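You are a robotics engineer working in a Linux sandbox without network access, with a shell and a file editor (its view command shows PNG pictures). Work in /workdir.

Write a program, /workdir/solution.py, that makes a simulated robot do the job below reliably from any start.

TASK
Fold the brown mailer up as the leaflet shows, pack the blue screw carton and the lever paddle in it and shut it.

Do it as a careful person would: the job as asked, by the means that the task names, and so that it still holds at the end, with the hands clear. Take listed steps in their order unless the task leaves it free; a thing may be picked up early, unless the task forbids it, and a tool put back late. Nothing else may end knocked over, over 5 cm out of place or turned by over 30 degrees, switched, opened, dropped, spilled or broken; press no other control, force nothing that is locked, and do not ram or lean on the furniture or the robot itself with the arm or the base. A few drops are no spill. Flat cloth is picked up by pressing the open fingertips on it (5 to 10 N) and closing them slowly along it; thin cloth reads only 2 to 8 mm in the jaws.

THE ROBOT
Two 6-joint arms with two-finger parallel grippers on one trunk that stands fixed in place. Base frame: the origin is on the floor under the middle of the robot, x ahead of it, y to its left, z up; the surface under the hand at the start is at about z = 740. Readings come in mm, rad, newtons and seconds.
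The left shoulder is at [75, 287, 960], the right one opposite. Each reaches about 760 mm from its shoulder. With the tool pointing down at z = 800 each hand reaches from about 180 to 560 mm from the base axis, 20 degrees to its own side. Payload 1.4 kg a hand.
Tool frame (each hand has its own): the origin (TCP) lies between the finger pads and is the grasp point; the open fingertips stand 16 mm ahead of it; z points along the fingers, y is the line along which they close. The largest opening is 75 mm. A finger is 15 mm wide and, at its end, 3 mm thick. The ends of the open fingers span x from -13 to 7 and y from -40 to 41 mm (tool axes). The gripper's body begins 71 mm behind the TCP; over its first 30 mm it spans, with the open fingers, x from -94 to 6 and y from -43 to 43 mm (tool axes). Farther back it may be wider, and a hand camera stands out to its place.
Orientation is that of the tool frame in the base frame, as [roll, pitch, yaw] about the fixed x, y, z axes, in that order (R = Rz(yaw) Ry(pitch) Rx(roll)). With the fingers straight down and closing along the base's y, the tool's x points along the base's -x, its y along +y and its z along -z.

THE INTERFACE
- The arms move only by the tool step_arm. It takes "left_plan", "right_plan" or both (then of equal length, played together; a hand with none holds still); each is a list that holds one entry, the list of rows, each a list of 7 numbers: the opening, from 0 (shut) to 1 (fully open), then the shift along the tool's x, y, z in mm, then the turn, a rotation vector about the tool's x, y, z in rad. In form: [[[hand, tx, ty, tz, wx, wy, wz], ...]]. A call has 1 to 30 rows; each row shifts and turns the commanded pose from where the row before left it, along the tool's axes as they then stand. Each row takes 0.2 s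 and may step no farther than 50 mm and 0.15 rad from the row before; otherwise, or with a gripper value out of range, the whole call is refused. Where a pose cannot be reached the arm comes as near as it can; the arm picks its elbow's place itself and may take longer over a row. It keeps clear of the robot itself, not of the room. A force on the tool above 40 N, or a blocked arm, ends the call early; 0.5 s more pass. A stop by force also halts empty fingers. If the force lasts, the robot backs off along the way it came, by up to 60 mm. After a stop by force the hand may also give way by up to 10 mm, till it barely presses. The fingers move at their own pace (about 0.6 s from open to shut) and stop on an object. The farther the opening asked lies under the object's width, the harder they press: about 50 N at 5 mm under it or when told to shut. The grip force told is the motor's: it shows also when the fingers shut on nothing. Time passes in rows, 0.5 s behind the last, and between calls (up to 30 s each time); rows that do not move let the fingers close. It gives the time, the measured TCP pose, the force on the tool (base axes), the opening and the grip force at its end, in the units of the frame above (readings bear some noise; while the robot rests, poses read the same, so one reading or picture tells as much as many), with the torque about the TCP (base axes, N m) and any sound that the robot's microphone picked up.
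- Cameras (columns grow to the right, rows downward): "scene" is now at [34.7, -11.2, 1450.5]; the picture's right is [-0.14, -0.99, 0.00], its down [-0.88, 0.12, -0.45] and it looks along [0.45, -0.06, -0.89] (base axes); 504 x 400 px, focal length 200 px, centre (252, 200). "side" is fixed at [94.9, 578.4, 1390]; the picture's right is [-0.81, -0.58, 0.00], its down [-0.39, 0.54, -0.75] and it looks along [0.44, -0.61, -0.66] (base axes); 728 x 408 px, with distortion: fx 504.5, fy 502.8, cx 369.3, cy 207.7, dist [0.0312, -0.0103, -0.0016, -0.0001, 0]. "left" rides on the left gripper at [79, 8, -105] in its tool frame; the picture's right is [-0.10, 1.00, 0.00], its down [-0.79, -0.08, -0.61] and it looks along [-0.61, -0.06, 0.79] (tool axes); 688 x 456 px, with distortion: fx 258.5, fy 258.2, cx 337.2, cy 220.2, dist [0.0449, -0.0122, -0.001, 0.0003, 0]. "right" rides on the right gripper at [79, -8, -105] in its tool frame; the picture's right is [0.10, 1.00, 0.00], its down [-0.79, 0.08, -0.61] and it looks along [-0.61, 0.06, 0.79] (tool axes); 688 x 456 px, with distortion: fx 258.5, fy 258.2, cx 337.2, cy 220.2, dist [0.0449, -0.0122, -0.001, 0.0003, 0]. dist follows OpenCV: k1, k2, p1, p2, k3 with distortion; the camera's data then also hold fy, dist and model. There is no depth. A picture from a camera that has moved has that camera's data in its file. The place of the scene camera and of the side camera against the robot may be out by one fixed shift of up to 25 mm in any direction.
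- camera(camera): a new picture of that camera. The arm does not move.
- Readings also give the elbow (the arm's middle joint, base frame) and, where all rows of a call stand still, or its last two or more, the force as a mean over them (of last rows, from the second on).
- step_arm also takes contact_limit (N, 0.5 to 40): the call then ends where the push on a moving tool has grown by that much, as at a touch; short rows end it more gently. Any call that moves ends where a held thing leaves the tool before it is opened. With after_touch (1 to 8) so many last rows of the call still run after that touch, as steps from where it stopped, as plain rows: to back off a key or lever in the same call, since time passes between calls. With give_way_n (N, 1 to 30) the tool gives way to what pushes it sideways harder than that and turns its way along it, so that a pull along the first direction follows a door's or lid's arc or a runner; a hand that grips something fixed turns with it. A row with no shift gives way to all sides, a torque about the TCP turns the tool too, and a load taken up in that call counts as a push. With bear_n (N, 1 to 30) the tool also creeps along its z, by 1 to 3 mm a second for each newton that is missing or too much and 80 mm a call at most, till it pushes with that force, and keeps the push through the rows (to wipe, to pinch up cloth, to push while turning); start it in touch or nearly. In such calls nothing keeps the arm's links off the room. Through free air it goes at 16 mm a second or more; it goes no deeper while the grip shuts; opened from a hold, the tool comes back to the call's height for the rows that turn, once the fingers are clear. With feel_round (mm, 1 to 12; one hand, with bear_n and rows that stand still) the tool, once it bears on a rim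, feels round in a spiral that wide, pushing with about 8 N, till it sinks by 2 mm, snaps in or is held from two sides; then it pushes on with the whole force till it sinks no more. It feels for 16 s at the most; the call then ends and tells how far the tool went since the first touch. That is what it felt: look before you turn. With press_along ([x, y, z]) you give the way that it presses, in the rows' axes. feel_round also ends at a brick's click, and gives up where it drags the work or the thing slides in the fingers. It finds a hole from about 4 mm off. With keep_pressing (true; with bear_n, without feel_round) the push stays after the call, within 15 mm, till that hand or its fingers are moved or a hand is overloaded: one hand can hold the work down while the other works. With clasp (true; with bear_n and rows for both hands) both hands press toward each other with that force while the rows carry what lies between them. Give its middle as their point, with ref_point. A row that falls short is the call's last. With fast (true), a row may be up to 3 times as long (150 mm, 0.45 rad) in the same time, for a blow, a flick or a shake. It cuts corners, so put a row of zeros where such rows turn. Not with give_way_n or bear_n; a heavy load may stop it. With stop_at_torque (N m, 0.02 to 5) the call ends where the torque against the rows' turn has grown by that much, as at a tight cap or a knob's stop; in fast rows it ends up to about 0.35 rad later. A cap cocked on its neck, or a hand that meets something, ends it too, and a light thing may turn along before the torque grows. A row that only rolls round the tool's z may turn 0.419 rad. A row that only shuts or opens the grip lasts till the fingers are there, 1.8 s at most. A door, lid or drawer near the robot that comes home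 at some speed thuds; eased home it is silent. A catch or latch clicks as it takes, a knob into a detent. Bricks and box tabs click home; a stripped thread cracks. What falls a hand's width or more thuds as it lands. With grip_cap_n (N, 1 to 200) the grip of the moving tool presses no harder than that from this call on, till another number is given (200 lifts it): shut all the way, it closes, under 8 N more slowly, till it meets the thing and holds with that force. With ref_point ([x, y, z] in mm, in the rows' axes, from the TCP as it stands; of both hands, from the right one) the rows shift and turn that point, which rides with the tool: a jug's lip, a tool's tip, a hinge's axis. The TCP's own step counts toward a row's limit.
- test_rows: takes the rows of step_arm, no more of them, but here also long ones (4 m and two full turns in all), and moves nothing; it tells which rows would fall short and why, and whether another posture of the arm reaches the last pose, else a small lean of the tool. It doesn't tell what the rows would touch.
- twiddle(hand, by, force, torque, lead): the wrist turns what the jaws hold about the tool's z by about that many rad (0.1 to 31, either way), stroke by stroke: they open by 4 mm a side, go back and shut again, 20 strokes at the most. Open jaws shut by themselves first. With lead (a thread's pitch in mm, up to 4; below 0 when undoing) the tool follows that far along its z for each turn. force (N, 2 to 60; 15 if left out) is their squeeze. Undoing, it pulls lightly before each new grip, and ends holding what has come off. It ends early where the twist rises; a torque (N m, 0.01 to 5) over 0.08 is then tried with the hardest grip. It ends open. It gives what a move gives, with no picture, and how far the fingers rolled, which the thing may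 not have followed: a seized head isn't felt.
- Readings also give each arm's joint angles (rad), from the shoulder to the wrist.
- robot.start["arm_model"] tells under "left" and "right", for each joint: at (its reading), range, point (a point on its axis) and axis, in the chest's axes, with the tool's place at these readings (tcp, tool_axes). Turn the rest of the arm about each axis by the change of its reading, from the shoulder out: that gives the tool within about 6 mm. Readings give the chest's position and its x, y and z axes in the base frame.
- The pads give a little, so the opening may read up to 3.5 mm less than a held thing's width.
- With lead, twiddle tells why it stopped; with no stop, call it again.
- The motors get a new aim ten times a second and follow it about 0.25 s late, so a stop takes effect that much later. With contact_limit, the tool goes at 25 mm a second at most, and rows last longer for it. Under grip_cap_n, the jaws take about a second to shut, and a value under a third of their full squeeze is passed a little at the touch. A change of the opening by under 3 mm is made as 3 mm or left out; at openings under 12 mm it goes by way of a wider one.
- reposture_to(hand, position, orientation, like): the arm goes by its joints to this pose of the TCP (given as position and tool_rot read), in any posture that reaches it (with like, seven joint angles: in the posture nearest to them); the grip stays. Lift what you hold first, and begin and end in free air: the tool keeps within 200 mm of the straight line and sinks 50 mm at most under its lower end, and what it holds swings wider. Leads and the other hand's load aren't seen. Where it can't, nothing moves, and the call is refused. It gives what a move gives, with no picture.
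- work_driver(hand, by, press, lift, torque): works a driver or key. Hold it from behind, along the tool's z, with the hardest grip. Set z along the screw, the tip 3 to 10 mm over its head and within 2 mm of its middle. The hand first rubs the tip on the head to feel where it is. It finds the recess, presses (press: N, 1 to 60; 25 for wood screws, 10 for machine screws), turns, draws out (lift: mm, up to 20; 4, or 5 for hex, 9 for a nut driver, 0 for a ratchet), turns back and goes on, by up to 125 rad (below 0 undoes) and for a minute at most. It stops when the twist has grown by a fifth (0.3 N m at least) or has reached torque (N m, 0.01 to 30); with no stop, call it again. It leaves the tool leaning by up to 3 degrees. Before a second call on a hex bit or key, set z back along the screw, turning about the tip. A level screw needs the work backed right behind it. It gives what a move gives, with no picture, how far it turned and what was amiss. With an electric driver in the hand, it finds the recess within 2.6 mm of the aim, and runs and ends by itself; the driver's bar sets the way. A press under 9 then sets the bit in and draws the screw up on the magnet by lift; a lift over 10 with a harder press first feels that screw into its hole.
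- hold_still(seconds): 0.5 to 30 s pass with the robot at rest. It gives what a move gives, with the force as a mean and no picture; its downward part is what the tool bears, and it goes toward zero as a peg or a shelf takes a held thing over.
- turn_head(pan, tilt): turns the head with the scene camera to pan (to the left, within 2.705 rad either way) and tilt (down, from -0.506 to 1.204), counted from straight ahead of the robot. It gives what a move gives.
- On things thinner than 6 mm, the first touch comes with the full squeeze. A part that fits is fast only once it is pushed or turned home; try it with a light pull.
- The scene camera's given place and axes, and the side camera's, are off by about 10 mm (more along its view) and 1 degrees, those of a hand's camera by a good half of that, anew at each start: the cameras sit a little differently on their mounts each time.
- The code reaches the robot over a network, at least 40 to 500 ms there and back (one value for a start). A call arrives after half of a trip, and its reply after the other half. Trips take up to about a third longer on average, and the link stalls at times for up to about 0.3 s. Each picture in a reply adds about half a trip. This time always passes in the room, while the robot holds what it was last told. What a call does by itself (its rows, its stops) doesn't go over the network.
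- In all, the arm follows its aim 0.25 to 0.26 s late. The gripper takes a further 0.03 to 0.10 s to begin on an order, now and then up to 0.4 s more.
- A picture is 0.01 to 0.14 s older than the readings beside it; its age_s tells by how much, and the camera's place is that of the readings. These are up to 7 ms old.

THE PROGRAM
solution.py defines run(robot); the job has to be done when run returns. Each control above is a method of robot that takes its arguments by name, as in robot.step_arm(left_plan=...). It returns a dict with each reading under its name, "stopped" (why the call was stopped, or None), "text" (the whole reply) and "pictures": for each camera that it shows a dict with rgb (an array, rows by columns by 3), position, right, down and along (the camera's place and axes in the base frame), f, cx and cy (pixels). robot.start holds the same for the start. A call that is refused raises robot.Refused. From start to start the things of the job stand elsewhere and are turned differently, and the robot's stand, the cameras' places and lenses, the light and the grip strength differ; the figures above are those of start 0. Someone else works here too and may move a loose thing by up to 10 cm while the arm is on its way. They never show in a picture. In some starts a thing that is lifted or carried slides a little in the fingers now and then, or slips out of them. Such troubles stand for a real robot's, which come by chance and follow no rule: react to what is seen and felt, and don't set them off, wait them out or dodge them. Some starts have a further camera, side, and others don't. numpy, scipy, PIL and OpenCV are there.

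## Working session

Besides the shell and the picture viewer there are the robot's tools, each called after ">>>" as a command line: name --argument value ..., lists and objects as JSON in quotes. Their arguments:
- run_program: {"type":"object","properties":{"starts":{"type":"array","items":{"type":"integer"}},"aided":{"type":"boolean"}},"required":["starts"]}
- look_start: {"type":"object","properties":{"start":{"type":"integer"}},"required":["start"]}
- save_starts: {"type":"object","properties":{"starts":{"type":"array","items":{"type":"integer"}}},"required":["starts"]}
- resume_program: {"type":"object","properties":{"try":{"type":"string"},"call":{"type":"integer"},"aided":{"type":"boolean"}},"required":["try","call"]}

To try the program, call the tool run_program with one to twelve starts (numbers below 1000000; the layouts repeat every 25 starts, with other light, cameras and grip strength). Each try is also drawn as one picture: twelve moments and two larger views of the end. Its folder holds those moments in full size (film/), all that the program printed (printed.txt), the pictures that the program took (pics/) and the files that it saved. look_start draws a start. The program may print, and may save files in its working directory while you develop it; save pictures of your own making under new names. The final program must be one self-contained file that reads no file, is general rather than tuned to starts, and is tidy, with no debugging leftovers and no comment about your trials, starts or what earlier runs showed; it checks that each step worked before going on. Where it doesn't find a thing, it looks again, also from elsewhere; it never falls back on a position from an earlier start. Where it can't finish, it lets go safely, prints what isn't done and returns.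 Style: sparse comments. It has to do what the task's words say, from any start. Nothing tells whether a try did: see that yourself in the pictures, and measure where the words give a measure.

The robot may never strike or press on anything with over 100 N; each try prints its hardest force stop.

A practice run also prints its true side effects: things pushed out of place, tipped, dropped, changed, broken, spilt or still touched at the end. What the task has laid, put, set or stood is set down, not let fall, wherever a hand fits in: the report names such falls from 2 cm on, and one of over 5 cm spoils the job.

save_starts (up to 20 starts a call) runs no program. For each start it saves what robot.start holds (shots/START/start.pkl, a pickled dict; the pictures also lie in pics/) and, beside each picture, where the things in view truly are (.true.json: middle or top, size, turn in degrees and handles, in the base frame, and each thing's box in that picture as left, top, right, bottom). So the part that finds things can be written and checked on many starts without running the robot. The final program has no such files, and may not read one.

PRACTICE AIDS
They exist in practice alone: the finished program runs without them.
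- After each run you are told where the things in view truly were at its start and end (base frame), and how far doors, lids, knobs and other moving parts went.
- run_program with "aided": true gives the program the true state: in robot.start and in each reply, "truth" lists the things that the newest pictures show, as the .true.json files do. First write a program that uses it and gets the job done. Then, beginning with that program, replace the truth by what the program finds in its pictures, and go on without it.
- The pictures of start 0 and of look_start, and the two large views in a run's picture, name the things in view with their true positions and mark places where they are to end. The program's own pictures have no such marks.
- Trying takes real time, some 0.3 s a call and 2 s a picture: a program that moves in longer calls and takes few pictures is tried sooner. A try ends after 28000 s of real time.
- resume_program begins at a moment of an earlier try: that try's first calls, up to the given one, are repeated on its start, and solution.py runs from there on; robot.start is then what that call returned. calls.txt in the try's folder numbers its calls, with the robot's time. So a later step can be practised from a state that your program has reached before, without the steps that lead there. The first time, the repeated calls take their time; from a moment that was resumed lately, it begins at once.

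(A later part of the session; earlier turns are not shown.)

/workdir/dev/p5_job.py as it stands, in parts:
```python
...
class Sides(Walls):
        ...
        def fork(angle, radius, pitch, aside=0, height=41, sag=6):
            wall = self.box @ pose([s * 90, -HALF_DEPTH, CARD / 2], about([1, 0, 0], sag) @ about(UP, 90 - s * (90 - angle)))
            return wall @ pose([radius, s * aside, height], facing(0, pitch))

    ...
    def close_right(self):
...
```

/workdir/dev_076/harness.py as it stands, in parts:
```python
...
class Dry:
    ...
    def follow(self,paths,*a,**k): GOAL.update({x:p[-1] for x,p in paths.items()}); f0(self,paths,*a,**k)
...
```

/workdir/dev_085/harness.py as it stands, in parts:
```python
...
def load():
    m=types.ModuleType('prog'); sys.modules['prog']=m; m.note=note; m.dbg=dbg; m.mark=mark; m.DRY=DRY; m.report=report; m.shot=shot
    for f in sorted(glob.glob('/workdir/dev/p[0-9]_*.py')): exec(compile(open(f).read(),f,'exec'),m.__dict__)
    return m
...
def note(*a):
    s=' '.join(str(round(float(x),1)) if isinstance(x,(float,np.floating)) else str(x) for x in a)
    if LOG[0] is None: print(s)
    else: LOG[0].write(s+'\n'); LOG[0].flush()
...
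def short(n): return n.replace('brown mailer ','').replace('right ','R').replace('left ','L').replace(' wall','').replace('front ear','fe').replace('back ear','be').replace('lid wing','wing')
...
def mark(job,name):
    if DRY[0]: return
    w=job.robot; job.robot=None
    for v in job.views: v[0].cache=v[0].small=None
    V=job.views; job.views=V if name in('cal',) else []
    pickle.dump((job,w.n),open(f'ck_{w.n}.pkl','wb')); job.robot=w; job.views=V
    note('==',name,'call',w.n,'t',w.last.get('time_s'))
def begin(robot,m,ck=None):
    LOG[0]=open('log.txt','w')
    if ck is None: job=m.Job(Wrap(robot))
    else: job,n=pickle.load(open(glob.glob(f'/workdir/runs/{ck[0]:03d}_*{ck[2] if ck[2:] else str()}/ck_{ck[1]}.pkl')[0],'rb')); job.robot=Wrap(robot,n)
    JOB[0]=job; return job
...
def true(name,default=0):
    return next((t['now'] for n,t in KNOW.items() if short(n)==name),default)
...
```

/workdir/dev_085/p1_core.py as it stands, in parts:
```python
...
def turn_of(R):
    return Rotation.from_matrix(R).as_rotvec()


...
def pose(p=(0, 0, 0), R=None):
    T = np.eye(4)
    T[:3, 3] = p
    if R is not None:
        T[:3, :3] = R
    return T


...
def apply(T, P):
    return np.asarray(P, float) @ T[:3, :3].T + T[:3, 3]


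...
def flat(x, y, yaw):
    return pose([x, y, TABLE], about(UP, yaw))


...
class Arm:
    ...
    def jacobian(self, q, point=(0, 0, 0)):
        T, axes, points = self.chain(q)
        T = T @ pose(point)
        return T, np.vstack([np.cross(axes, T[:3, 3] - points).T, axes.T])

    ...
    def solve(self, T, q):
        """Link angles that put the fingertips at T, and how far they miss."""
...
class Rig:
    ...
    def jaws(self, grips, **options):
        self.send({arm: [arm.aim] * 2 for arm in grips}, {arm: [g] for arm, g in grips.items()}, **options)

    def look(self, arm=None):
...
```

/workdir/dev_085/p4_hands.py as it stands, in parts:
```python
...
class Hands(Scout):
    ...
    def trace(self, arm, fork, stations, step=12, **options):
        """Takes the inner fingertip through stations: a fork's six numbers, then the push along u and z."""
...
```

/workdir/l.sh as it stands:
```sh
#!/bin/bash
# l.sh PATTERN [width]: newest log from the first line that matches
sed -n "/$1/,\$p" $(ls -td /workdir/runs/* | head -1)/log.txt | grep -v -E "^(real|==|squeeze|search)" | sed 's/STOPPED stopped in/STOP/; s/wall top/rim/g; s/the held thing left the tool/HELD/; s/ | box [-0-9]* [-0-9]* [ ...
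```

>>> run_program --starts '[5,17]' --aided true

```text
start 5: the program ran to its end; ended at 767 s after 402 calls; force stops 0; side effects: none; picture: runs/086_start5/film.png
truly, at the start (base frame, mm): brown mailer middle [333.0, 52.0, 741.0], turned -64.0 degrees; blue screw carton middle [319.0, 394.0, 750.0], turned 158.0 degrees; brown mailer inside top [336.0, 54.0, 743.0], turned -64.0 degrees; lever paddle middle [400.0, -252.0, 748.0], turned 44.0 degrees; brown mailer left back ear middle [361.0, 194.0, 741.0], turned to 0.0 degrees (shut 90.0, open 0.0); brown mailer left lid wing middle [444.0, 225.0, 741.0], turned to 0.0 degrees (shut 90.0, open 0.0); brown mailer left wall top middle [261.0, 197.0, 741.0], turned to 0.0 degrees (shut 90.0, open 0.0); brown mailer left inner wall middle [246.0, 229.0, 741.0], turned to 0.0 degrees (shut 90.0, open 0.0); brown mailer left outer wall middle [277.0, 165.0, 741.0], turned to -0.0 degrees (shut 90.0, open 0.0); brown mailer back wall middle [413.0, 91.0, 741.0], turned to -0.0 degrees (shut 90.0, open 0.0); brown mailer right front ear middle [305.0, -90.0, 741.0], turned to -0.0 degrees (shut 90.0, open 0.0); brown mailer lid middle [491.0, 130.0, 741.0], turned to -0.0 degrees (shut 90.0, open 0.0); brown mailer front wall middle [253.0, 13.0, 741.0], turned to 0.0 degrees (shut 90.0, open 0.0); brown mailer left front ear middle [203.0, 116.0, 741.0], turned to -0.0 degrees (shut 90.0, open 0.0); brown mailer right outer wall middle [388.0, -61.0, 741.0], turned to -0.0 degrees (shut 90.0, open 0.0); brown mailer right wall top middle [404.0, -93.0, 741.0], turned to 0.0 degrees (shut 90.0, open 0.0)
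truly, at the end (base frame, mm): brown mailer middle [423.0, -91.0, 741.0], turned -51.0 degrees; blue screw carton middle [319.0, 394.0, 750.0], turned 158.0 degrees; brown mailer inside top [426.0, -88.0, 743.0], turned -51.0 degrees; lever paddle middle [381.0, -457.0, 748.0], turned -1.0 degrees; brown mailer right front ear middle [455.0, -184.0, 774.0], turned to 83.4 degrees (shut 90.0, open 0.0); brown mailer right inner wall middle [488.0, -171.0, 809.0], turned to 62.3 degrees (shut 90.0, open 0.0); brown mailer front wall middle [378.0, -128.0, 774.0], turned to 86.0 degrees (shut 90.0, open 0.0); brown mailer right wall top middle [508.0, -195.0, 795.0], turned to 47.8 degrees (shut 90.0, open 0.0); brown mailer right outer wall middle [495.0, -179.0, 767.0], turned to 50.7 degrees (shut 90.0, open 0.0); brown mailer left lid wing middle [445.0, 64.0, 844.0], turned to -1.4 degrees (shut 90.0, open 0.0); brown mailer right back ear middle [514.0, -135.0, 779.0], turned to 85.9 degrees (shut 90.0, open 0.0)
truly, parts that move: brown mailer left back ear turns from 90 (shut) to 0 (open) degrees: 0 at the start, -30.2 to 172 on the way, 47.7 at the end; brown mailer left lid wing turns from 90 (shut) to 0 (open) degrees: 0 at the start, -1.4 to 0.3 on the way, -1.4 at the end; brown mailer left wall top turns from 90 (shut) to 0 (open) degrees: 0 at the start, 0 to 0.9 on the way, 0.9 at the end; brown mailer left inner wall turns from 90 (shut) to 0 (open) degrees: 0 at the start, 0 to 1.1 on the way, 1 at the end; brown mailer left outer wall turns from 90 (shut) to 0 (open) degrees: -0 at the start, -0 to 3.3 on the way, 0.2 at the end; brown mailer back wall turns from 90 (shut) to 0 (open) degrees: -0 at the start, -0 to 147.6 on the way, 71 at the end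; brown mailer right front ear turns from 90 (shut) to 0 (open) degrees: -0 at the start, -59.2 to 153.2 on the way, 83.4 at the end; brown mailer lid turns from 90 (shut) to 0 (open) degrees: -0 at the start, -42.6 to 0.8 on the way, -22.4 at the end

start 17: the program ran to its end; ended at 719 s after 392 calls; force stops 1, the hardest at 40 N; side effects: none; picture: runs/086_start17/film.png
truly, at the start (base frame, mm): brown mailer middle [357.0, -41.0, 741.0], turned -51.0 degrees; blue screw carton middle [348.0, 232.0, 750.0], turned 166.0 degrees; brown mailer inside top [360.0, -39.0, 743.0], turned -51.0 degrees; lever paddle middle [270.0, -320.0, 748.0], turned 40.0 degrees; brown mailer right front ear middle [361.0, -186.0, 741.0], turned to -0.0 degrees (shut 90.0, open 0.0); brown mailer right outer wall middle [436.0, -139.0, 741.0], turned to -0.0 degrees (shut 90.0, open 0.0); brown mailer front wall middle [288.0, -97.0, 741.0], turned to 0.0 degrees (shut 90.0, open 0.0); brown mailer right wall top middle [459.0, -167.0, 741.0], turned to 0.0 degrees (shut 90.0, open 0.0); brown mailer right inner wall middle [481.0, -194.0, 741.0], turned to 0.0 degrees (shut 90.0, open 0.0); brown mailer right back ear middle [497.0, -75.0, 741.0], turned to 0.0 degrees (shut 90.0, open 0.0); brown mailer back wall middle [426.0, 15.0, 741.0], turned to -0.0 degrees (shut 90.0, open 0.0); brown mailer left front ear middle [216.0, -7.0, 741.0], turned to -0.0 degrees (shut 90.0, open 0.0); brown mailer left outer wall middle [277.0, 57.0, 741.0], turned to -0.0 degrees (shut 90.0, open 0.0); brown mailer right lid wing middle [561.0, -12.0, 741.0], turned to 0.0 degrees (shut 90.0, open 0.0); brown mailer left wall top middle [254.0, 85.0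, 741.0], turned to 0.0 degrees (shut 90.0, open 0.0); brown mailer left back ear middle [352.0, 103.0, 741.0], turned to 0.0 degrees (shut 90.0, open 0.0)
truly, at the end (base frame, mm): brown mailer middle [411.0, -96.0, 741.0], turned -50.0 degrees; blue screw carton middle [389.0, 455.0, 750.0], turned 179.0 degrees; brown mailer inside top [414.0, -93.0, 743.0], turned -50.0 degrees; lever paddle middle [270.0, -320.0, 748.0], turned 40.0 degrees; brown mailer right front ear middle [444.0, -189.0, 775.0], turned to 82.6 degrees (shut 90.0, open 0.0); brown mailer right inner wall middle [478.0, -177.0, 810.0], turned to 69.0 degrees (shut 90.0, open 0.0); brown mailer right wall top middle [497.0, -200.0, 795.0], turned to 38.9 degrees (shut 90.0, open 0.0); brown mailer front wall middle [365.0, -134.0, 774.0], turned to 85.1 degrees (shut 90.0, open 0.0); brown mailer right outer wall middle [484.0, -184.0, 767.0], turned to 50.5 degrees (shut 90.0, open 0.0); brown mailer right back ear middle [502.0, -137.0, 780.0], turned to 89.3 degrees (shut 90.0, open 0.0); brown mailer left lid wing middle [433.0, 60.0, 843.0], turned to -1.5 degrees (shut 90.0, open 0.0)
truly, parts that move: brown mailer right front ear turns from 90 (shut) to 0 (open) degrees: -0 at the start, -61.5 to 156.2 on the way, 82.6 at the end; brown mailer right outer wall turns from 90 (shut) to 0 (open) degrees: -0 at the start, -0.1 to 90.4 on the way, 50.5 at the end; brown mailer front wall turns from 90 (shut) to 0 (open) degrees: 0 at the start, 0 to 158 on the way, 85.1 at the end; brown mailer right wall top turns from 90 (shut) to 0 (open) degrees: 0 at the start, -0.1 to 71.2 on the way, 38.9 at the end; brown mailer right inner wall turns from 90 (shut) to 0 (open) degrees: 0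 at the start, 0 to 118.1 on the way, 69 at the end; brown mailer right back ear turns from 90 (shut) to 0 (open) degrees: 0 at the start, -28 to 169.5 on the way, 89.3 at the end; brown mailer back wall turns from 90 (shut) to 0 (open) degrees: -0 at the start, -0.1 to 147.2 on the way, 69.3 at the end; brown mailer left front ear turns from 90 (shut) to 0 (open) degrees: -0 at the start, -67.9 to 153.7 on the way, 83.5 at the end
```

```bash
cd /workdir; python b.py 2
```

```text
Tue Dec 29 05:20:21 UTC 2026
086_start17 [2@131 47] 
  FAILED turn the mailer sideways the jaws missed the front wall
 [3@182 47 x2] [4@206 29] [5@247 81 -20] [6@287 91 81] [7@332 89 78 x2] [8@398 90 84 67 84] [9@467 89 83 63 85] 
  FAILED roll the right side the right hand cannot reach [363. -61. 881.]
 
  FAILED roll the right side the right hand cannot reach [ 431. -164.  881.]
 
  FAILED roll the right side the right hand cannot reach [ 429. -160.  881.]
 
  FAILED roll the right side the right hand cannot reach [ 428. -157.  881.]
 
  ~~~~~~~~^^^^^^^
  File "/workdir/dev/p5_job.py", line 665, in ensure
  raise Failed(f"could not {what}")
  prog.Failed: could not roll the right side

086_start5 [2@177 61 x2] [3@200 61] [4@229 28] [5@273 82 -21] [6@321 91 82] [7@350 90 71] [8@422 92 83 65 82] [9@495 91 83 67 88] 
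  FAILED roll the right side the right hand cannot reach [369. -56. 881.]
 
  FAILED roll the right side the right hand cannot reach [ 470. -185.  881.]
 
  FAILED roll the right side the right hand cannot reach [ 469. -181.  881.]
 
  FAILED roll the right side the right hand cannot reach [ 467. -178.  881.]
 
  ~~~~~~~~^^^^^^^
  File "/workdir/dev/p5_job.py", line 665, in ensure
  raise Failed(f"could not {what}")
  prog.Failed: could not roll the right side
```

```bash
cd /workdir; python b.py 86_5 10 170 | head -50; echo; python b.py 86_17 10 170 | head -60
```

```text
== roll the right side call 255 t 495.3
#264 obs err [0.  0.9] -0.5 moved [-0.2  0.2] 0.0 share 75  | 
squeeze -2.5 62.6
#273 stroke | box -0 -1 0 |  | tip 11 18 9 off -16 18 -8 F -12 2 -21 o26 g0
squeeze -2.5 66.2
#276 stroke | box -0 -1 0 | Rinner=8 | tip 20 15 14 off -9 15 -5 F -12 3 -23 o47 g0
#282 ear pinched | box -3 -1 -1 |  | tip -90 37 38 off -0 -3 -4 F -0 -2 -3 o2 g17
#283 righted | box 0 -9 2 | back=92 Lbe=86 | tip -93 7 29 off -3 -16 -1 F -5 -8 -3 o2 g17
#288 obs err [0.  0.4] 0.2 moved [ 0.3 -8.5] 2.6 share 73 back:93/92 Rinner:8/8 | 
#291 ear pinched | box -1 -0 -0 | Rfe=90 | tip 91 -28 36 off 1 2 0 F -1 -1 -6 o2 g17
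#292 righted | box -0 1 1 | front=92 | tip 93 -25 32 off 3 -1 2 F -6 13 -6 o3 g14
#295 obs err [ 0.3 -0.1] 0.1 moved [0.3 1.4] 1.0 share 55  | Rfe=83
#299 over | box -4 2 2 | Rfe=90 Rinner=31 Router=90 Rrim=51 | tip -20 32 71 off -7 2 5 F -10 8 -4 o50 g1
#301 in | box -4 2 2 | Rinner=86 Rrim=53 | tip -19 39 25 off -10 6 4 F -6 3 -8 o66 g0
#302 press 12 0 0 66 200 | box -4 2 2 | Rinner=83 Rrim=56 | tip -19 38 23 off 0 -0 0 F -1 1 -20 o66 g0
#303 press 20 4 0 66 200 | box -4 2 2 | Rinner=68 Rrim=71 | tip -22 37 20 off -3 -2 -0 F -10 7 -27 o67 g2
#304 press 23 11 0 66 200 | box -4 2 2 | Rinner=66 | tip -25 36 18 off -1 -1 1 F -18 7 -31 o68 g6
#305 press 23 11 0 66 200 | box -4 2 2 |  | tip -24 35 17 off 3 -0 1 F -21 9 -32 o68 g7
#306 press 23 11 4 50 200 | box -5 2 2 | Rbe=96 Rfe=94 Rinner=50 Rrim=96 | tip -21 35 14 off 4 -0 -1 F -13 6 -29 o50 g4
  [ 307 STOP row 11 (right hand): HELD; the comm forces before [-0.2, 2.6, 19.8] [-7.8, -11.6, 29.9] after [-1.2, 0.0, 5.3] [1.1, 1.7, -3.1] ]
#312 shut | box -4 2 2 | Rbe=90 Rfe=90 Rinner=111 Rrim=69 | tip -5 38 21 off -2 7 4 F 8 -9 8 o9 g50
#313 press 10 2 3 0 200 | box -4 2 2 |  | tip -5 37 18 off 0 -2 0 F 2 1 -18 o9 g50
#314 press 20 6 6 0 200 | box -4 2 2 |  | tip -5 33 15 off 0 -3 -1 F 2 2 -28 o9 g50
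#315 press 24 11 6 0 2 | box -4 2 2 |  | tip -6 33 12 off -0 -0 0 F -11 7 -30 o9 g6
#316 press 25 14 6 0 2 | box -4 2 2 | Rinner=107 Rrim=72 | tip -8 33 13 off -1 0 3 F -15 9 -34 o11 g6
#318 shut | box -4 2 1 | Rinner=109 | tip -6 33 19 off -3 2 3 F 7 -6 7 o9 g50
#319 press 10 2 3 0 200 | box -4 2 1 |  | tip -6 32 18 off -0 -1 1 F 2 2 -19 o9 g50
#320 press 20 6 6 0 200 | box -4 2 1 |  | tip -4 29 14 off 1 -4 -1 F 0 3 -28 o9 g50
#321 press 24 11 6 0 2 | box -4 2 1 |  | tip -7 29 14 off -2 0 2 F -11 7 -32 o9 g6
#322 press 25 14 6 0 2 | box -4 2 1 |  | tip -8 29 13 off 1 0 1 F -17 8 -33 o10 g6
#324 shut | box -4 2 1 |  | tip -5 33 19 off -2 2 3 F 8 -6 6 o9 g49
#325 press 10 2 3 0 200 | box -4 2 1 |  | tip -5 31 17 off -0 -2 1 F 2 3 -19 o9 g50
#326 press 20 6 6 0 200 | box -4 2 1 |  | tip -4 28 14 off 1 -4 -0 F 1 4 -29 o9 g50
#327 press 24 11 6 0 2 | box -4 2 1 |  | tip -7 29 14 off -2 1 2 F -11 7 -31 o9 g5
#328 press 25 14 6 0 2 | box -4 2 1 |  | tip -9 28 12 off 0 -1 1 F -16 8 -32 o10 g6
#330 shut | box -4 2 1 |  | tip -5 33 19 off -2 2 4 F 6 -6 5 o9 g50
#331 press 10 2 3 0 200 | box -4 2 1 |  | tip -6 32 18 off -1 -2 2 F 2 3 -19 o9 g50
#332 press 20 6 6 0 200 | box -4 2 1 |  | tip -4 28 14 off 2 -3 -1 F 0 3 -28 o9 g50
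#333 press 24 11 6 0 2 | box -4 2 1 |  | tip -7 30 14 off -2 1 2 F -10 6 -31 o9 g5
#334 press 25 14 6 0 2 | box -4 2 1 |  | tip -8 29 12 off 1 -1 1 F -17 9 -33 o10 g6
#336 shut | box -4 2 1 |  | tip -5 34 19 off -2 3 4 F 7 -7 6 o9 g50
#337 press 10 2 3 0 200 | box -4 2 1 |  | tip -6 33 18 off -1 -1 2 F 3 2 -19 o9 g49
#338 press 20 6 6 0 200 | box -4 2 1 |  | tip -4 29 14 off 2 -4 -1 F 0 4 -28 o9 g50
#339 press 24 11 6 0 2 | box -4 2 1 |  | tip -7 31 14 off -2 1 2 F -11 7 -31 o9 g5
#340 press 25 14 6 0 2 | box -4 2 1 |  | tip -8 30 12 off 1 -1 1 F -17 9 -33 o10 g6
#342 shut | box -4 2 1 | Rinner=112 Rrim=68 | tip -5 33 19 off -2 2 4 F 7 -6 5 o9 g50
#343 press 10 2 3 0 200 | box -4 2 1 |  | tip -5 31 17 off 0 -2 1 F 3 2 -19 o9 g50
#344 press 20 6 6 0 200 | box -4 1 1 |  | tip -4 28 14 off 1 -3 -0 F 0 3 -29 o9 g50
#345 press 24 11 6 0 2 | box -4 1 1 | Rinner=110 Rrim=70 | tip -7 28 13 off -2 0 1 F -10 7 -30 o9 g6
#346 press 25 14 6 0 2 | box -4 2 1 | Rinner=108 | tip -9 28 12 off -0 0 2 F -16 8 -33 o10 g6

== roll the right side call 248 t 467.2
#257 obs err [0.2 1. ] -0.7 moved [-0.1  0.2] -0.0 share 76  | 
squeeze -2.5 69.4
#264 stroke | box -0 -1 1 | Rinner=30 Rrim=3 | tip 28 5 22 off -3 5 3 F -11 4 -27 o68 g14
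squeeze -2.5 67.0
#267 stroke | box -0 -1 1 | Rinner=43 | tip 27 5 22 off -2 5 3 F -12 4 -27 o64 g8
#273 ear pinched | box -1 -1 1 | Rinner=18 | tip -90 43 39 off -0 -1 -4 F 0 -3 -3 o3 g18
#274 righted | box 1 -11 4 | back=92 Lbe=86 | tip -92 11 30 off -2 -13 0 F -6 -8 -5 o3 g15
#279 obs err [0.7 0.9] -0.4 moved [  1.6 -10.1] 3.3 share 71 back:93/92 Rinner:17/18 | 
#282 ear pinched | box -1 -1 0 | Rfe=90 | tip 91 -29 35 off 1 2 -1 F -1 -1 -5 o3 g19
#283 righted | box 0 0 1 | front=92 | tip 91 -22 31 off 1 2 1 F -6 15 -4 o3 g16
#286 obs err [0.4 1.5] -0.4 moved [0.7 1.6] 1.0 share 47  | Rfe=83
#290 over | box -0 -2 0 | Rfe=90 Rinner=68 Router=90 Rrim=15 | tip -19 32 71 off -6 2 5 F -7 8 -7 o50 g0
#292 in | box -0 -1 0 | front=87 Rinner=112 Rrim=11 | tip -23 36 26 off -14 3 5 F -7 8 -10 o66 g1
#293 press 12 0 0 66 200 | box -0 -1 0 |  | tip -22 34 24 off 0 -1 1 F -3 5 -20 o66 g1
#294 press 20 4 0 66 200 | box -0 -1 0 |  | tip -25 33 24 off -2 -1 2 F -11 11 -28 o67 g2
#295 press 23 11 0 66 200 | box -0 -1 0 | Rinner=68 Rrim=57 | tip -32 33 22 off -5 -1 -0 F -15 7 -27 o67 g4
#296 press 23 11 0 66 200 | box -0 -1 0 | Rinner=59 Rrim=66 | tip -33 32 21 off 1 -0 1 F -20 10 -30 o67 g6
#297 press 23 11 4 50 200 | box -2 -0 0 | Rinner=76 | tip -24 33 18 off 11 1 0 F -16 8 -30 o50 g6
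#299 shut | box -2 -1 0 | Rinner=118 Rrim=62 | tip -5 32 23 off -2 1 1 F 7 -7 8 o8 g52
#300 press 10 2 3 0 200 | box -2 -1 0 |  | tip -2 30 21 off 2 -1 0 F 1 3 -18 o8 g52
#301 press 20 6 6 0 200 | box -2 -1 0 |  | tip -1 28 19 off 2 -2 0 F -1 6 -27 o8 g52
  [ 302 STOP row 3 (right hand): the force on the tool passed its limit  forces before [-1.0, 1.0, 18.6] [-5.4, 2.6, 24.7] after [0.0, 1.3, 2.8] [-1.2, -0.7, 2.5] ]
#306 press 24 11 6 0 2 | box -2 -1 0 | Rinner=114 Rrim=65 | tip -3 29 18 off -1 1 2 F 2 1 -19 o9 g5
#307 press 25 14 6 0 2 | box -2 -1 0 | Rinner=111 Rrim=69 | tip -4 27 14 off 1 -2 -2 F -15 9 -30 o9 g6
#309 shut | box -2 -1 0 |  | tip -4 33 19 off -1 2 1 F -1 2 9 o8 g52
#310 press 10 2 3 0 200 | box -2 -1 0 |  | tip -3 31 17 off 1 -1 1 F -2 8 -18 o8 g52
#311 press 20 6 6 0 200 | box -2 -1 0 |  | tip 1 27 13 off 4 -4 -1 F -0 4 -27 o8 g52
#312 press 24 11 6 0 2 | box -2 -1 0 |  | tip -3 28 12 off -2 1 2 F -11 8 -30 o10 g5
#313 press 25 14 6 0 2 | box -2 -1 0 | Rinner=108 Rrim=71 | tip -4 28 12 off 0 -0 2 F -16 9 -33 o11 g6
#315 shut | box -2 -0 0 | Rinner=112 Rrim=68 | tip -4 35 19 off -1 4 4 F -0 2 8 o8 g52
#316 press 10 2 3 0 200 | box -2 -0 0 |  | tip -3 34 17 off 1 -1 1 F -2 8 -17 o8 g52
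#317 press 20 6 6 0 200 | box -2 -0 0 |  | tip 1 28 12 off 3 -5 -3 F 1 3 -26 o8 g52
#318 press 24 11 6 0 2 | box -2 -0 0 | Rinner=110 Rrim=70 | tip -2 30 12 off -2 2 3 F -9 8 -30 o10 g6
#319 press 25 14 6 0 2 | box -2 -0 0 |  | tip -4 30 12 off 0 -0 2 F -15 8 -33 o11 g6
#321 shut | box -2 -0 0 | Rinner=112 Rrim=68 | tip -5 35 19 off -2 4 4 F -0 0 8 o8 g52
#322 press 10 2 3 0 200 | box -2 -0 0 |  | tip -3 34 18 off 2 -1 1 F -3 7 -18 o8 g52
#323 press 20 6 6 0 200 | box -2 -0 0 |  | tip 1 29 13 off 3 -5 -3 F 0 3 -27 o8 g52
#324 press 24 11 6 0 2 | box -2 -0 0 | Rinner=110 Rrim=70 | tip -3 31 12 off -2 1 2 F -11 8 -30 o9 g6
#325 press 25 14 6 0 2 | box -2 -0 0 | Rinner=108 | tip -5 31 12 off -0 0 3 F -16 10 -33 o10 g6
#327 shut | box -2 -0 0 | Rinner=112 | tip -5 36 20 off -2 5 5 F 0 0 9 o8 g52
#328 press 10 2 3 0 200 | box -2 -0 0 |  | tip -3 35 18 off 1 -1 1 F -2 7 -18 o8 g52
#329 press 20 6 6 0 200 | box -2 -0 0 |  | tip 0 31 14 off 3 -4 -1 F -1 5 -27 o8 g52
#330 press 24 11 6 0 2 | box -2 -0 0 |  | tip -3 31 13 off -2 1 1 F -11 7 -30 o9 g6
#331 press 25 14 6 0 2 | box -2 -0 0 | Rinner=109 | tip -4 31 13 off 0 0 2 F -16 10 -33 o10 g6
#333 shut | box -2 -0 0 | Rinner=111 | tip -5 38 20 off -2 7 5 F 2 -1 9 o8 g52
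#334 press 10 2 3 0 200 | box -2 -0 0 |  | tip -3 36 18 off 2 -2 0 F -1 6 -18 o8 g52
#335 press 20 6 6 0 200 | box -2 -0 0 |  | tip 0 31 13 off 3 -4 -3 F 1 3 -26 o8 g53
#336 press 24 11 6 0 2 | box -2 -0 0 | Rinner=110 | tip -3 32 13 off -2 1 2 F -10 8 -30 o10 g5
#337 press 25 14 6 0 2 | box -2 -0 0 |  | tip -4 33 13 off 0 0 3 F -14 9 -33 o12 g6
#340 obs err [1.9 1. ] -0.4 moved [-0.5  0.6] 0.0 share 47  | Rinner=82 Router=85 Rrim=48
== roll the right side call 340 t 615.2
FAILED roll the right side the right hand cannot reach [363. -61. 881.]
#353 obs err [0.  1.2] 0.0 moved [101.   21.5] 37.4 share 41 Lfe:82/84 Lbe:88/49 lid:-53/-22 tuck flap:23/21 | back=69 front=85 Lbe=49 lid=-22 Rfe=83 Rinner=69 Router=51 
== roll the right side call 353 t 638.9
FAILED roll the right side the right hand cannot reach [ 431. -164.  881.]
#366 obs err [0.1 1.4] 0.6 moved [-4.3  1.3] -0.4 share 41 Lfe:82/84 Lbe:88/49 lid:-54/-22 tuck flap:26/21 | 
== roll the right side call 366 t 665.4
FAILED roll the right side the right hand cannot reach [ 429. -160.  881.]
#379 obs err [0.3 1.5] 0.2 moved [-3.5  2. ] -0.4 share 41 Lfe:82/84 Lbe:88/49 lid:-55/-21 tuck flap:28/21 | 
```

```bash
cd /workdir; sed -n 1,60p dev/p2_see.py; python - <<'E'
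import sys,pickle,glob
sys.path.insert(0,'dev')
from harness import *
m=load()
for f in ('runs/085_start3/obs_375.pkl',):
    K=pickle.load(open(f,'rb'))[1]
    b=K['brown mailer']; B=m.flat(*b['centre'][:2],b['yaw'])
    for n,t in K.items():
        if 'right' in n or n=='brown mailer': print(short(n),{k:v for k,v in t.items() if k not in('name','box','boxes')},m.apply(m.inv(B),t['centre']))
E
```

```text
# ---------------------------------------------------------------- the mailer's panels
# The mailer's frame: origin under the middle of its floor, x to its right, y toward the lid.

HALF_DEPTH = 56.5


def mirrored(half):
    return half + [(-x, y) for x, y in half[::-1]]


def panel_table():
    """For each panel: its parent, a point on its crease, the way it points when flat, its outline."""
    panels = {
        "floor": (None, (0, 0), 0, mirrored([(93.2, -56.5), (93.2, 56.5)])),
        "front": ("floor", (0, -56.5), -90, mirrored([(3, -111.5), (8, -115), (10, -121.4), (90, -121.4), (90, -56.5)])),
        "back": ("floor", (0, 56.5), 90, mirrored([(90, 56.5), (90, 121.4)])),
        "lid": ("back", (0, 121.4), 90, mirrored([(82.3, 121.4), (82.3, 231.1)])),
        "tuck": ("lid", (0, 231.1), 90, mirrored([(77, 231.1), (77, 270), (71.5, 283.5), (58, 289.5)])),
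    }
    ear = [(90, 59.5), (141, 59.5), (141, 104), (120, 117.5), (90, 118.5)]
    wing = [(82.3, 124), (100, 129.5), (110, 137), (125, 153), (138, 170), (138, 204), (82.3, 223)]
    inner = [(165.2, 54), (227.5, 51), (227.5, 41), (230.3, 39), (230.3, 21), (227.5, 19)]
    for s in (1, -1):
        for name, parent, (x, y), shape in (
                ("front ear", "front", (90, -89), [(x, -y) for x, y in ear]), ("back ear", "back", (90, 89), ear),
                ("wing", "lid", (82.3, 187), wing),
                ("outer", "floor", (93.2, 0), [(93.2, -58), (158.4, -58), (158.4, 58), (93.2, 58)]),
                ("rim", ("outer", s), (158.4, 0), [(158.4, -54.4), (165.2, -54.3), (165.2, 54.3), (158.4, 54.4)]),
                ("inner", ("rim", s), (165.2, 0), inner + [(x, -y) for x, y in inner[::-1]])):
            panels[name, s] = (parent, (s * x, y), 90 - 90 * s, [(s * x, y) for x, y in shape])
    return panels


PANELS = panel_table()


def crease(name):
    """A crease's frame on the flat blank: x points along the flap, z up, the origin in mid card."""
    _, (x, y), way, _ = PANELS[name]
    return pose([x, y, CARD / 2], about(UP, way))


CREASES = {name: (crease(name), inv(crease(name))) for name in PANELS}


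def folded(angles):
    """Where each panel is, in the mailer's frame, for these crease angles."""
    places = {None: np.eye(4)}
    for name, (parent, *_) in PANELS.items():
        c, s = np.cos(np.radians(angles.get(name, 0))), np.sin(np.radians(angles.get(name, 0)))
        there, back = CREASES[name]
        places[name] = places[parent] @ there @ np.array([[c, 0, -s, 0], [0, 1, 0, 0], [s, 0, c, 0], [0, 0, 0, 1]]) @ back
    del places[None]
    return places


def lineage(name):
    return [name, *lineage(PANELS[name][0])] if name else []
brown mailer {'centre': [375.0, -2.0, 741.0], 'size': [186.0, 113.0, 3.0], 'yaw': -87.0, 'tilt': 0, 'foot_top_z': [740.0, 743.0]} [0. 0. 1.]
Rfe {'centre': [348.0, -93.0, 773.0], 'handles': [[368.0, -92.0, 769.0]], 'moves': 'turns', 'axis': [-0.01, 0.0, 1.0], 'pivot': [323.0, -94.0, 775.0], 'now': 89.5, 'shut_open': [90.0, 0.0]} [ 89.5 -31.7  33. ]
Rbe {'centre': [409.0, -90.0, 772.0], 'handles': [[390.0, -91.0, 767.0]], 'moves': 'turns', 'axis': [0.04, 0.0, -1.0], 'pivot': [434.0, -89.0, 775.0], 'now': 89.6, 'shut_open': [90.0, 0.0]} [89.7 29.3 32. ]
Router {'centre': [380.0, -95.0, 774.0], 'moves': 'turns', 'axis': [-1.0, -0.05, 0.0], 'pivot': [380.0, -95.0, 741.0], 'now': 89.6, 'shut_open': [90.0, 0.0]} [93.1  0.1 34. ]
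Rinner {'centre': [380.0, -88.0, 775.0], 'handles': [[380.0, -87.0, 751.0]], 'moves': 'turns', 'axis': [-1.0, -0.05, 0.0], 'pivot': [380.0, -88.0, 807.0], 'now': 96.3, 'shut_open': [90.0, 0.0]} [86.1  0.5 35. ]
Rwall top {'centre': [380.0, -92.0, 807.0], 'moves': 'turns', 'axis': [-1.0, -0.05, 0.0], 'pivot': [380.0, -95.0, 807.0], 'now': 83.0, 'shut_open': [90.0, 0.0]} [90.1  0.3 67. ]
Rwing {'centre': [455.0, -104.0, 858.0], 'handles': [[460.0, -127.0, 869.0]], 'moves': 'turns', 'axis': [-0.34, -0.02, -0.94], 'pivot': [453.0, -80.0, 857.0], 'now': -0.1, 'shut_open': [90.0, 0.0]} [106.   74.6 118. ]
```

```bash
cd /workdir; cat > solution.py <<'E'
import sys; sys.path.insert(0,'/workdir/dev')
from harness import *
m=load(); globals().update({k:v for k,v in m.__dict__.items() if k[0]!='_'})
def latch(self, arm, fork):
    outward, clicks = fork.frame[:3, 0], self.clicks
    mark(self,'latch')
    def log(tag):
        P=inv(fork.frame)@arm.tip(); F=fork.frame[:3,:3].T@(np.linalg.solve(arm.jacobian(arm.q,m.TIP)[1].T,arm.lag()*m.STIFFNESS*1000))[:3]
        o,r,i=true('Router'),true('Rwall top'),true('Rinner'); A=np.radians(np.cumsum([o,r,i])); L=np.array([65.2,6.8,65.3])
        D=turn_of(fork(0,0,0,0,49)[:3,:3].T@arm.tip()[:3,:3])
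        note(self.robot.n,tag,'|',o,r,i,'tab %.2f %.2f'%(L@np.cos(A),1.5+L@np.sin(A)),'f/b',true('front'),true('back'),'ears',true('Rfe'),true('Rbe'),'| tip',np.round(P[:3,3]),'rot',np.round(np.degrees(D)),'F',np.round(F),'o',arm.opening,'g',self.robot.last['right_grip_force'])
    def press(weight, inward, tips, opening, cap=200):
        T=arm.tip()
        T = pose(T[:3, 3] - 2.5 * UP + 0.2 * (tips - inward) * outward, T[:3, :3])
        force = -weight * UP - inward * outward
        self.follow({arm: [T]}, push={arm: np.r_[force + tips * outward, np.cross(T[:3, :3] @ RAIL, force)]}, grips={arm: [opening / 75]}, grip_cap_n=cap, rest=2)
        self.look(); log(f'press {weight} {inward} {tips} {opening} {cap}')
    for load in PREBEND: press(*load)
    for k in range(3):
        u, _, z = apply(inv(fork.frame), arm.tip()[:3, 3]); wide = max(arm.opening, 26)
        self.trace(arm, fork, [(u - wide / 2, z, 0, wide, 49, 33, 0, -8), (u - wide / 2, z + 5, 0, wide, 47, 33, 0, 0), (-10, z + 3, 0, 14, 46, 31, 0, 0)], step=6, grip_cap_n=200)
        self.jaws({arm: 0}); self.look(); log('shut')
        seq=[[(3,0,0,0,2),(10,2,3,0,2),(20,6,6,0,2),(24,11,6,0,2),(25,14,6,0,2),(25,14,12,0,2),(25,5,0,0,2),(25,0,0,0,2)],
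             [(10,2,3,0),(24,4,4,0),(24,4,4,0,2),(24,0,-4,0,2),(24,14,14,0,2)],
             [(10,2,3,0),(24,11,6,0),(24,11,6,0,2),(24,11,6,0,200),(24,11,6,0,2)]][k]
        for load in seq:
            if self.clicks == clicks: press(*load)
        if self.clicks > clicks: return True
m.Sides.latch=latch
@guard
def run(robot):
    j=begin(robot,m,(86,248,17)); j.close_right()
E
```

```text
(no output)
```

>>> resume_program --try "086_start17" --call 248 --aided true

```text
start 17: the program ran to its end; ended at 583 s after 80 calls; force stops 1, the hardest at 40 N; side effects: spares left back ear is still touched; picture: runs/087_start17/film.png
truly, at the start (base frame, mm): brown mailer middle [357.0, -41.0, 741.0], turned -51.0 degrees; blue screw carton middle [348.0, 232.0, 750.0], turned 166.0 degrees; brown mailer inside top [360.0, -39.0, 743.0], turned -51.0 degrees; lever paddle middle [270.0, -320.0, 748.0], turned 40.0 degrees; brown mailer right front ear middle [361.0, -186.0, 741.0], turned to -0.0 degrees (shut 90.0, open 0.0); brown mailer right outer wall middle [436.0, -139.0, 741.0], turned to -0.0 degrees (shut 90.0, open 0.0); brown mailer front wall middle [288.0, -97.0, 741.0], turned to 0.0 degrees (shut 90.0, open 0.0); brown mailer right wall top middle [459.0, -167.0, 741.0], turned to 0.0 degrees (shut 90.0, open 0.0); brown mailer right inner wall middle [481.0, -194.0, 741.0], turned to 0.0 degrees (shut 90.0, open 0.0); brown mailer right back ear middle [497.0, -75.0, 741.0], turned to 0.0 degrees (shut 90.0, open 0.0); brown mailer back wall middle [426.0, 15.0, 741.0], turned to -0.0 degrees (shut 90.0, open 0.0); brown mailer left front ear middle [216.0, -7.0, 741.0], turned to -0.0 degrees (shut 90.0, open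 0.0); brown mailer left outer wall middle [277.0, 57.0, 741.0], turned to -0.0 degrees (shut 90.0, open 0.0); brown mailer right lid wing middle [561.0, -12.0, 741.0], turned to 0.0 degrees (shut 90.0, open 0.0); brown mailer left wall top middle [254.0, 85.0, 741.0], turned to 0.0 degrees (shut 90.0, open 0.0); brown mailer left back ear middle [352.0, 103.0, 741.0], turned to 0.0 degrees (shut 90.0, open 0.0)
truly, at the end (base frame, mm): brown mailer middle [389.0, -5.0, 741.0], turned -87.0 degrees; blue screw carton middle [389.0, 455.0, 750.0], turned 179.0 degrees; brown mailer inside top [393.0, -5.0, 743.0], turned -87.0 degrees; lever paddle middle [270.0, -320.0, 748.0], turned 40.0 degrees; brown mailer left back ear middle [414.0, 88.0, 772.0], turned to 86.6 degrees (shut 90.0, open 0.0); brown mailer right lid wing middle [468.0, -107.0, 859.0], turned to -0.2 degrees (shut 90.0, open 0.0); brown mailer left front ear middle [351.0, 86.0, 773.0], turned to 83.6 degrees (shut 90.0, open 0.0); brown mailer left outer wall middle [382.0, 121.0, 742.0], turned to 0.0 degrees (shut 90.0, open 0.0); brown mailer right wall top middle [394.0, -95.0, 806.0], turned to 93.1 degrees (shut 90.0, open 0.0); brown mailer left wall top middle [380.0, 156.0, 742.0], turned to 0.0 degrees (shut 90.0, open 0.0); brown mailer left lid wing middle [456.0, 105.0, 859.0], turned to 0.0 degrees (shut 90.0, open 0.0); brown mailer right back ear middle [425.0, -93.0, 772.0], turned to 89.5 degrees (shut 90.0, open 0.0); brown mailer right inner wall middle [394.0, -91.0, 774.0], turned to 86.3 degrees (shut 90.0, open 0.0); brown mailer right outer wall middle [394.0, -98.0, 774.0], turned to 89.6 degrees (shut 90.0, open 0.0); brown mailer lid middle [462.0, -1.0, 858.0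], turned to -20.2 degrees (shut 90.0, open 0.0); brown mailer back wall middle [445.0, -2.0, 774.0], turned to 91.2 degrees (shut 90.0, open 0.0)
truly, parts that move: brown mailer right front ear turns from 90 (shut) to 0 (open) degrees: -0 at the start, -61.5 to 156.2 on the way, 89.5 at the end; brown mailer right outer wall turns from 90 (shut) to 0 (open) degrees: -0 at the start, -0.1 to 90.4 on the way, 89.6 at the end; brown mailer front wall turns from 90 (shut) to 0 (open) degrees: 0 at the start, 0 to 158 on the way, 87.1 at the end; brown mailer right wall top turns from 90 (shut) to 0 (open) degrees: 0 at the start, 0 to 94 on the way, 93.1 at the end; brown mailer right inner wall turns from 90 (shut) to 0 (open) degrees: 0 at the start, 0 to 112.4 on the way, 86.3 at the end; brown mailer right back ear turns from 90 (shut) to 0 (open) degrees: 0 at the start, -28 to 169.5 on the way, 89.5 at the end; brown mailer back wall turns from 90 (shut) to 0 (open) degrees: -0 at the start, -0.1 to 147.2 on the way, 91.2 at the end; brown mailer left front ear turns from 90 (shut) to 0 (open) degrees: -0 at the start, -67.9 to 153.7 on the way, 83.6 at the end
```

```bash
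cd /workdir; ./l.sh " over " 200; grep == runs/087*/log.txt
```

```text
#292 over | Rfe=90 Rinner=68 Router=90 Rrim=15 | tip -19 33 71 F -8 6 -7 o50 g0
#294 in | Rinner=110 Rrim=13 | tip -24 36 26 F -6 7 -10 o66 g1
296 press 12 0 0 66 200 | 90.0 12.6 109.7 tab -56.68 38.44 f/b 91.5 91.7 ears 89.6 89.6 | tip [-24.  35.  25.] rot [-3. -0. -1.] F [ -2.   4. -20.] o 66.3 g 0.0
298 press 20 4 0 66 200 | 90.1 13.2 109.2 tab -56.75 38.23 f/b 91.5 91.7 ears 89.7 89.7 | tip [-25.  34.  23.] rot [-3. -0. -2.] F [-11.  10. -27.] o 66.6 g 1.7
300 press 23 11 0 66 200 | 90.4 65.2 60.4 tab -59.48 31.13 f/b 87.1 91.5 ears 90.1 90.3 | tip [-34.  33.  20.] rot [-4. -0. -3.] F [-14.   7. -26.] o 67.2 g 4.2
302 press 23 11 0 66 200 | 90.3 67.1 58.9 tab -59.25 30.65 f/b 87.1 91.5 ears 89.9 89.9 | tip [-33.  34.  20.] rot [-3. -1. -5.] F [-20.  10. -29.] o 67.5 g 6.2
  [ 303 STOP row 3 (right hand): HELD; the comma forces before [1.9, 0.8, 16.5] [-6.4, -16.0, 29.0] after [-0.7, 1.6, 2.3] [-2.3, -1.3, 4.2] ]
308 press 23 11 4 50 200 | 90.2 68.3 77.1 tab -43.45 15.31 f/b 87.1 91.3 ears 89.7 89.7 | tip [-23.  33.  16.] rot [ 0. -1. -7.] F [-15.   8. -28.] o 49.5 g 6.4
311 shut | 90.0 69.0 111.1 tab -6.23 3.84 f/b 87.1 91.3 ears 89.6 89.6 | tip [-5. 33. 19.] rot [-1.  2.  0.] F [ 8. -8. 10.] o 8.5 g 52.1
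313 press 3 0 0 0 2 | 90.0 68.8 111.2 tab -6.34 3.86 f/b 87.1 91.3 ears 89.6 89.6 | tip [-5. 31. 17.] rot [-1.  3.  0.] F [  3.   1. -10.] o 9.2 g 5.9
315 press 10 2 3 0 2 | 90.0 68.9 111.1 tab -6.34 3.85 f/b 87.1 91.3 ears 89.6 89.6 | tip [-4. 31. 17.] rot [-1.  2. -0.] F [  4.   0. -19.] o 9.2 g 5.2
317 press 20 6 6 0 2 | 90.0 69.6 110.4 tab -6.37 3.77 f/b 87.1 91.3 ears 89.6 89.6 | tip [ 0. 26. 11.] rot [-0.  3. -1.] F [  2.   1. -26.] o 9.2 g 5.7
319 press 24 11 6 0 2 | 89.9 70.9 109.2 tab -6.31 3.64 f/b 87.1 91.3 ears 89.5 89.5 | tip [-3. 29. 13.] rot [ 0.  3. -1.] F [-10.   8. -31.] o 10.4 g 6.1
  [ 320 heard : click, click ]
  [ 320 STOP row 3 (right hand): the force on the tool passed its limit  forces before [1.7, -0.6, 18.5] [-7.6, -11.0, 31.0] after [-0.1, 1.1, 1.5] [-2.4, -1.4, 5.3] ]
325 press 25 14 6 0 2 | 90.3 94.0 86.5 tab -6.21 0.90 f/b 87.1 91.2 ears 89.8 89.8 | tip [-5. 31. 15.] rot [ 0.  2. -1.] F [  1.  -0. -24.] o 8.8 g 24.8
#328 obs err [0.1 1.2] 0.1 moved [-3.   0.4] -0.2 share 50  | front=87 Rinner=86 Rrim=93
== latch call 294 t 548.0
== end call 328 t 582.9
```

```bash
cd /workdir; python - <<'E'
s=open('solution.py').read()
i=s.index("        self.jaws({arm: 0}); self.look(); log('shut')"); k=s.index("        for load in seq:")
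s=s[:i]+'''        self.look(); log('drawn')
        seq=[[(10,2,3,14),(18,4,4,14),(18,4,4,0,3),(18,4,4,0,7),(18,4,4,0,14),(18,4,4,0,24),(18,4,4,0,40)],
             [(0,0,0,11),(8,0,0,11),(18,4,0,11),(24,8,0,11)],
             [(0,0,0,10),(8,0,0,10),(18,4,0,10),(24,8,0,10)]][k]
'''+s[k:]
open('solution.py','w').write(s)
E
cp solution.py exp_latch.py
```

```text
(no output)
```

>>> resume_program --try "086_start17" --call 248 --aided true

```text
start 17: the program ran to its end; ended at 591 s after 95 calls; force stops 0; side effects: spares left back ear is still touched; picture: runs/088_start17/film.png
truly, at the start (base frame, mm): brown mailer middle [357.0, -41.0, 741.0], turned -51.0 degrees; blue screw carton middle [348.0, 232.0, 750.0], turned 166.0 degrees; brown mailer inside top [360.0, -39.0, 743.0], turned -51.0 degrees; lever paddle middle [270.0, -320.0, 748.0], turned 40.0 degrees; brown mailer right front ear middle [361.0, -186.0, 741.0], turned to -0.0 degrees (shut 90.0, open 0.0); brown mailer right outer wall middle [436.0, -139.0, 741.0], turned to -0.0 degrees (shut 90.0, open 0.0); brown mailer front wall middle [288.0, -97.0, 741.0], turned to 0.0 degrees (shut 90.0, open 0.0); brown mailer right wall top middle [459.0, -167.0, 741.0], turned to 0.0 degrees (shut 90.0, open 0.0); brown mailer right inner wall middle [481.0, -194.0, 741.0], turned to 0.0 degrees (shut 90.0, open 0.0); brown mailer right back ear middle [497.0, -75.0, 741.0], turned to 0.0 degrees (shut 90.0, open 0.0); brown mailer back wall middle [426.0, 15.0, 741.0], turned to -0.0 degrees (shut 90.0, open 0.0); brown mailer left front ear middle [216.0, -7.0, 741.0], turned to -0.0 degrees (shut 90.0, open 0.0); brown mailer left outer wall middle [277.0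, 57.0, 741.0], turned to -0.0 degrees (shut 90.0, open 0.0); brown mailer right lid wing middle [561.0, -12.0, 741.0], turned to 0.0 degrees (shut 90.0, open 0.0); brown mailer left wall top middle [254.0, 85.0, 741.0], turned to 0.0 degrees (shut 90.0, open 0.0); brown mailer left back ear middle [352.0, 103.0, 741.0], turned to 0.0 degrees (shut 90.0, open 0.0)
truly, at the end (base frame, mm): brown mailer middle [391.0, -5.0, 742.0], turned -86.0 degrees; blue screw carton middle [389.0, 455.0, 750.0], turned 179.0 degrees; brown mailer inside top [395.0, -5.0, 743.0], turned -86.0 degrees; lever paddle middle [270.0, -320.0, 748.0], turned 40.0 degrees; brown mailer left back ear middle [415.0, 88.0, 772.0], turned to 86.3 degrees (shut 90.0, open 0.0); brown mailer right lid wing middle [470.0, -106.0, 859.0], turned to -0.3 degrees (shut 90.0, open 0.0); brown mailer left front ear middle [351.0, 85.0, 774.0], turned to 83.6 degrees (shut 90.0, open 0.0); brown mailer left outer wall middle [383.0, 121.0, 742.0], turned to 0.2 degrees (shut 90.0, open 0.0); brown mailer right wall top middle [397.0, -101.0, 809.0], turned to 48.2 degrees (shut 90.0, open 0.0); brown mailer right inner wall middle [395.0, -71.0, 796.0], turned to 74.6 degrees (shut 90.0, open 0.0); brown mailer left wall top middle [380.0, 157.0, 742.0], turned to 0.0 degrees (shut 90.0, open 0.0); brown mailer left lid wing middle [456.0, 106.0, 859.0], turned to 0.0 degrees (shut 90.0, open 0.0); brown mailer lid middle [463.0, 0.0, 859.0], turned to -20.2 degrees (shut 90.0, open 0.0); brown mailer back wall middle [446.0, -1.0, 774.0], turned to 91.5 degrees (shut 90.0, open 0.0); brown mailer right back ear middle [427.0, -93.0, 772.0], turned to 89.3 degrees (shut 90.0, open 0.0); brown mailer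 right outer wall middle [397.0, -101.0, 774.0], turned to 85.2 degrees (shut 90.0, open 0.0)
truly, parts that move: brown mailer right front ear turns from 90 (shut) to 0 (open) degrees: -0 at the start, -0 to 90.5 on the way, 89.2 at the end; brown mailer right outer wall turns from 90 (shut) to 0 (open) degrees: -0 at the start, -0.1 to 90.4 on the way, 85.2 at the end; brown mailer front wall turns from 90 (shut) to 0 (open) degrees: 0 at the start, 0 to 92.4 on the way, 87.1 at the end; brown mailer right wall top turns from 90 (shut) to 0 (open) degrees: 0 at the start, 0 to 70.4 on the way, 48.2 at the end; brown mailer right inner wall turns from 90 (shut) to 0 (open) degrees: 0 at the start, 0 to 114.3 on the way, 74.6 at the end; brown mailer right back ear turns from 90 (shut) to 0 (open) degrees: 0 at the start, 0 to 90.6 on the way, 89.3 at the end; brown mailer back wall turns from 90 (shut) to 0 (open) degrees: -0 at the start, -0 to 92.4 on the way, 91.5 at the end; brown mailer left front ear turns from 90 (shut) to 0 (open) degrees: -0 at the start, -0 to 83.7 on the way, 83.6 at the end
```

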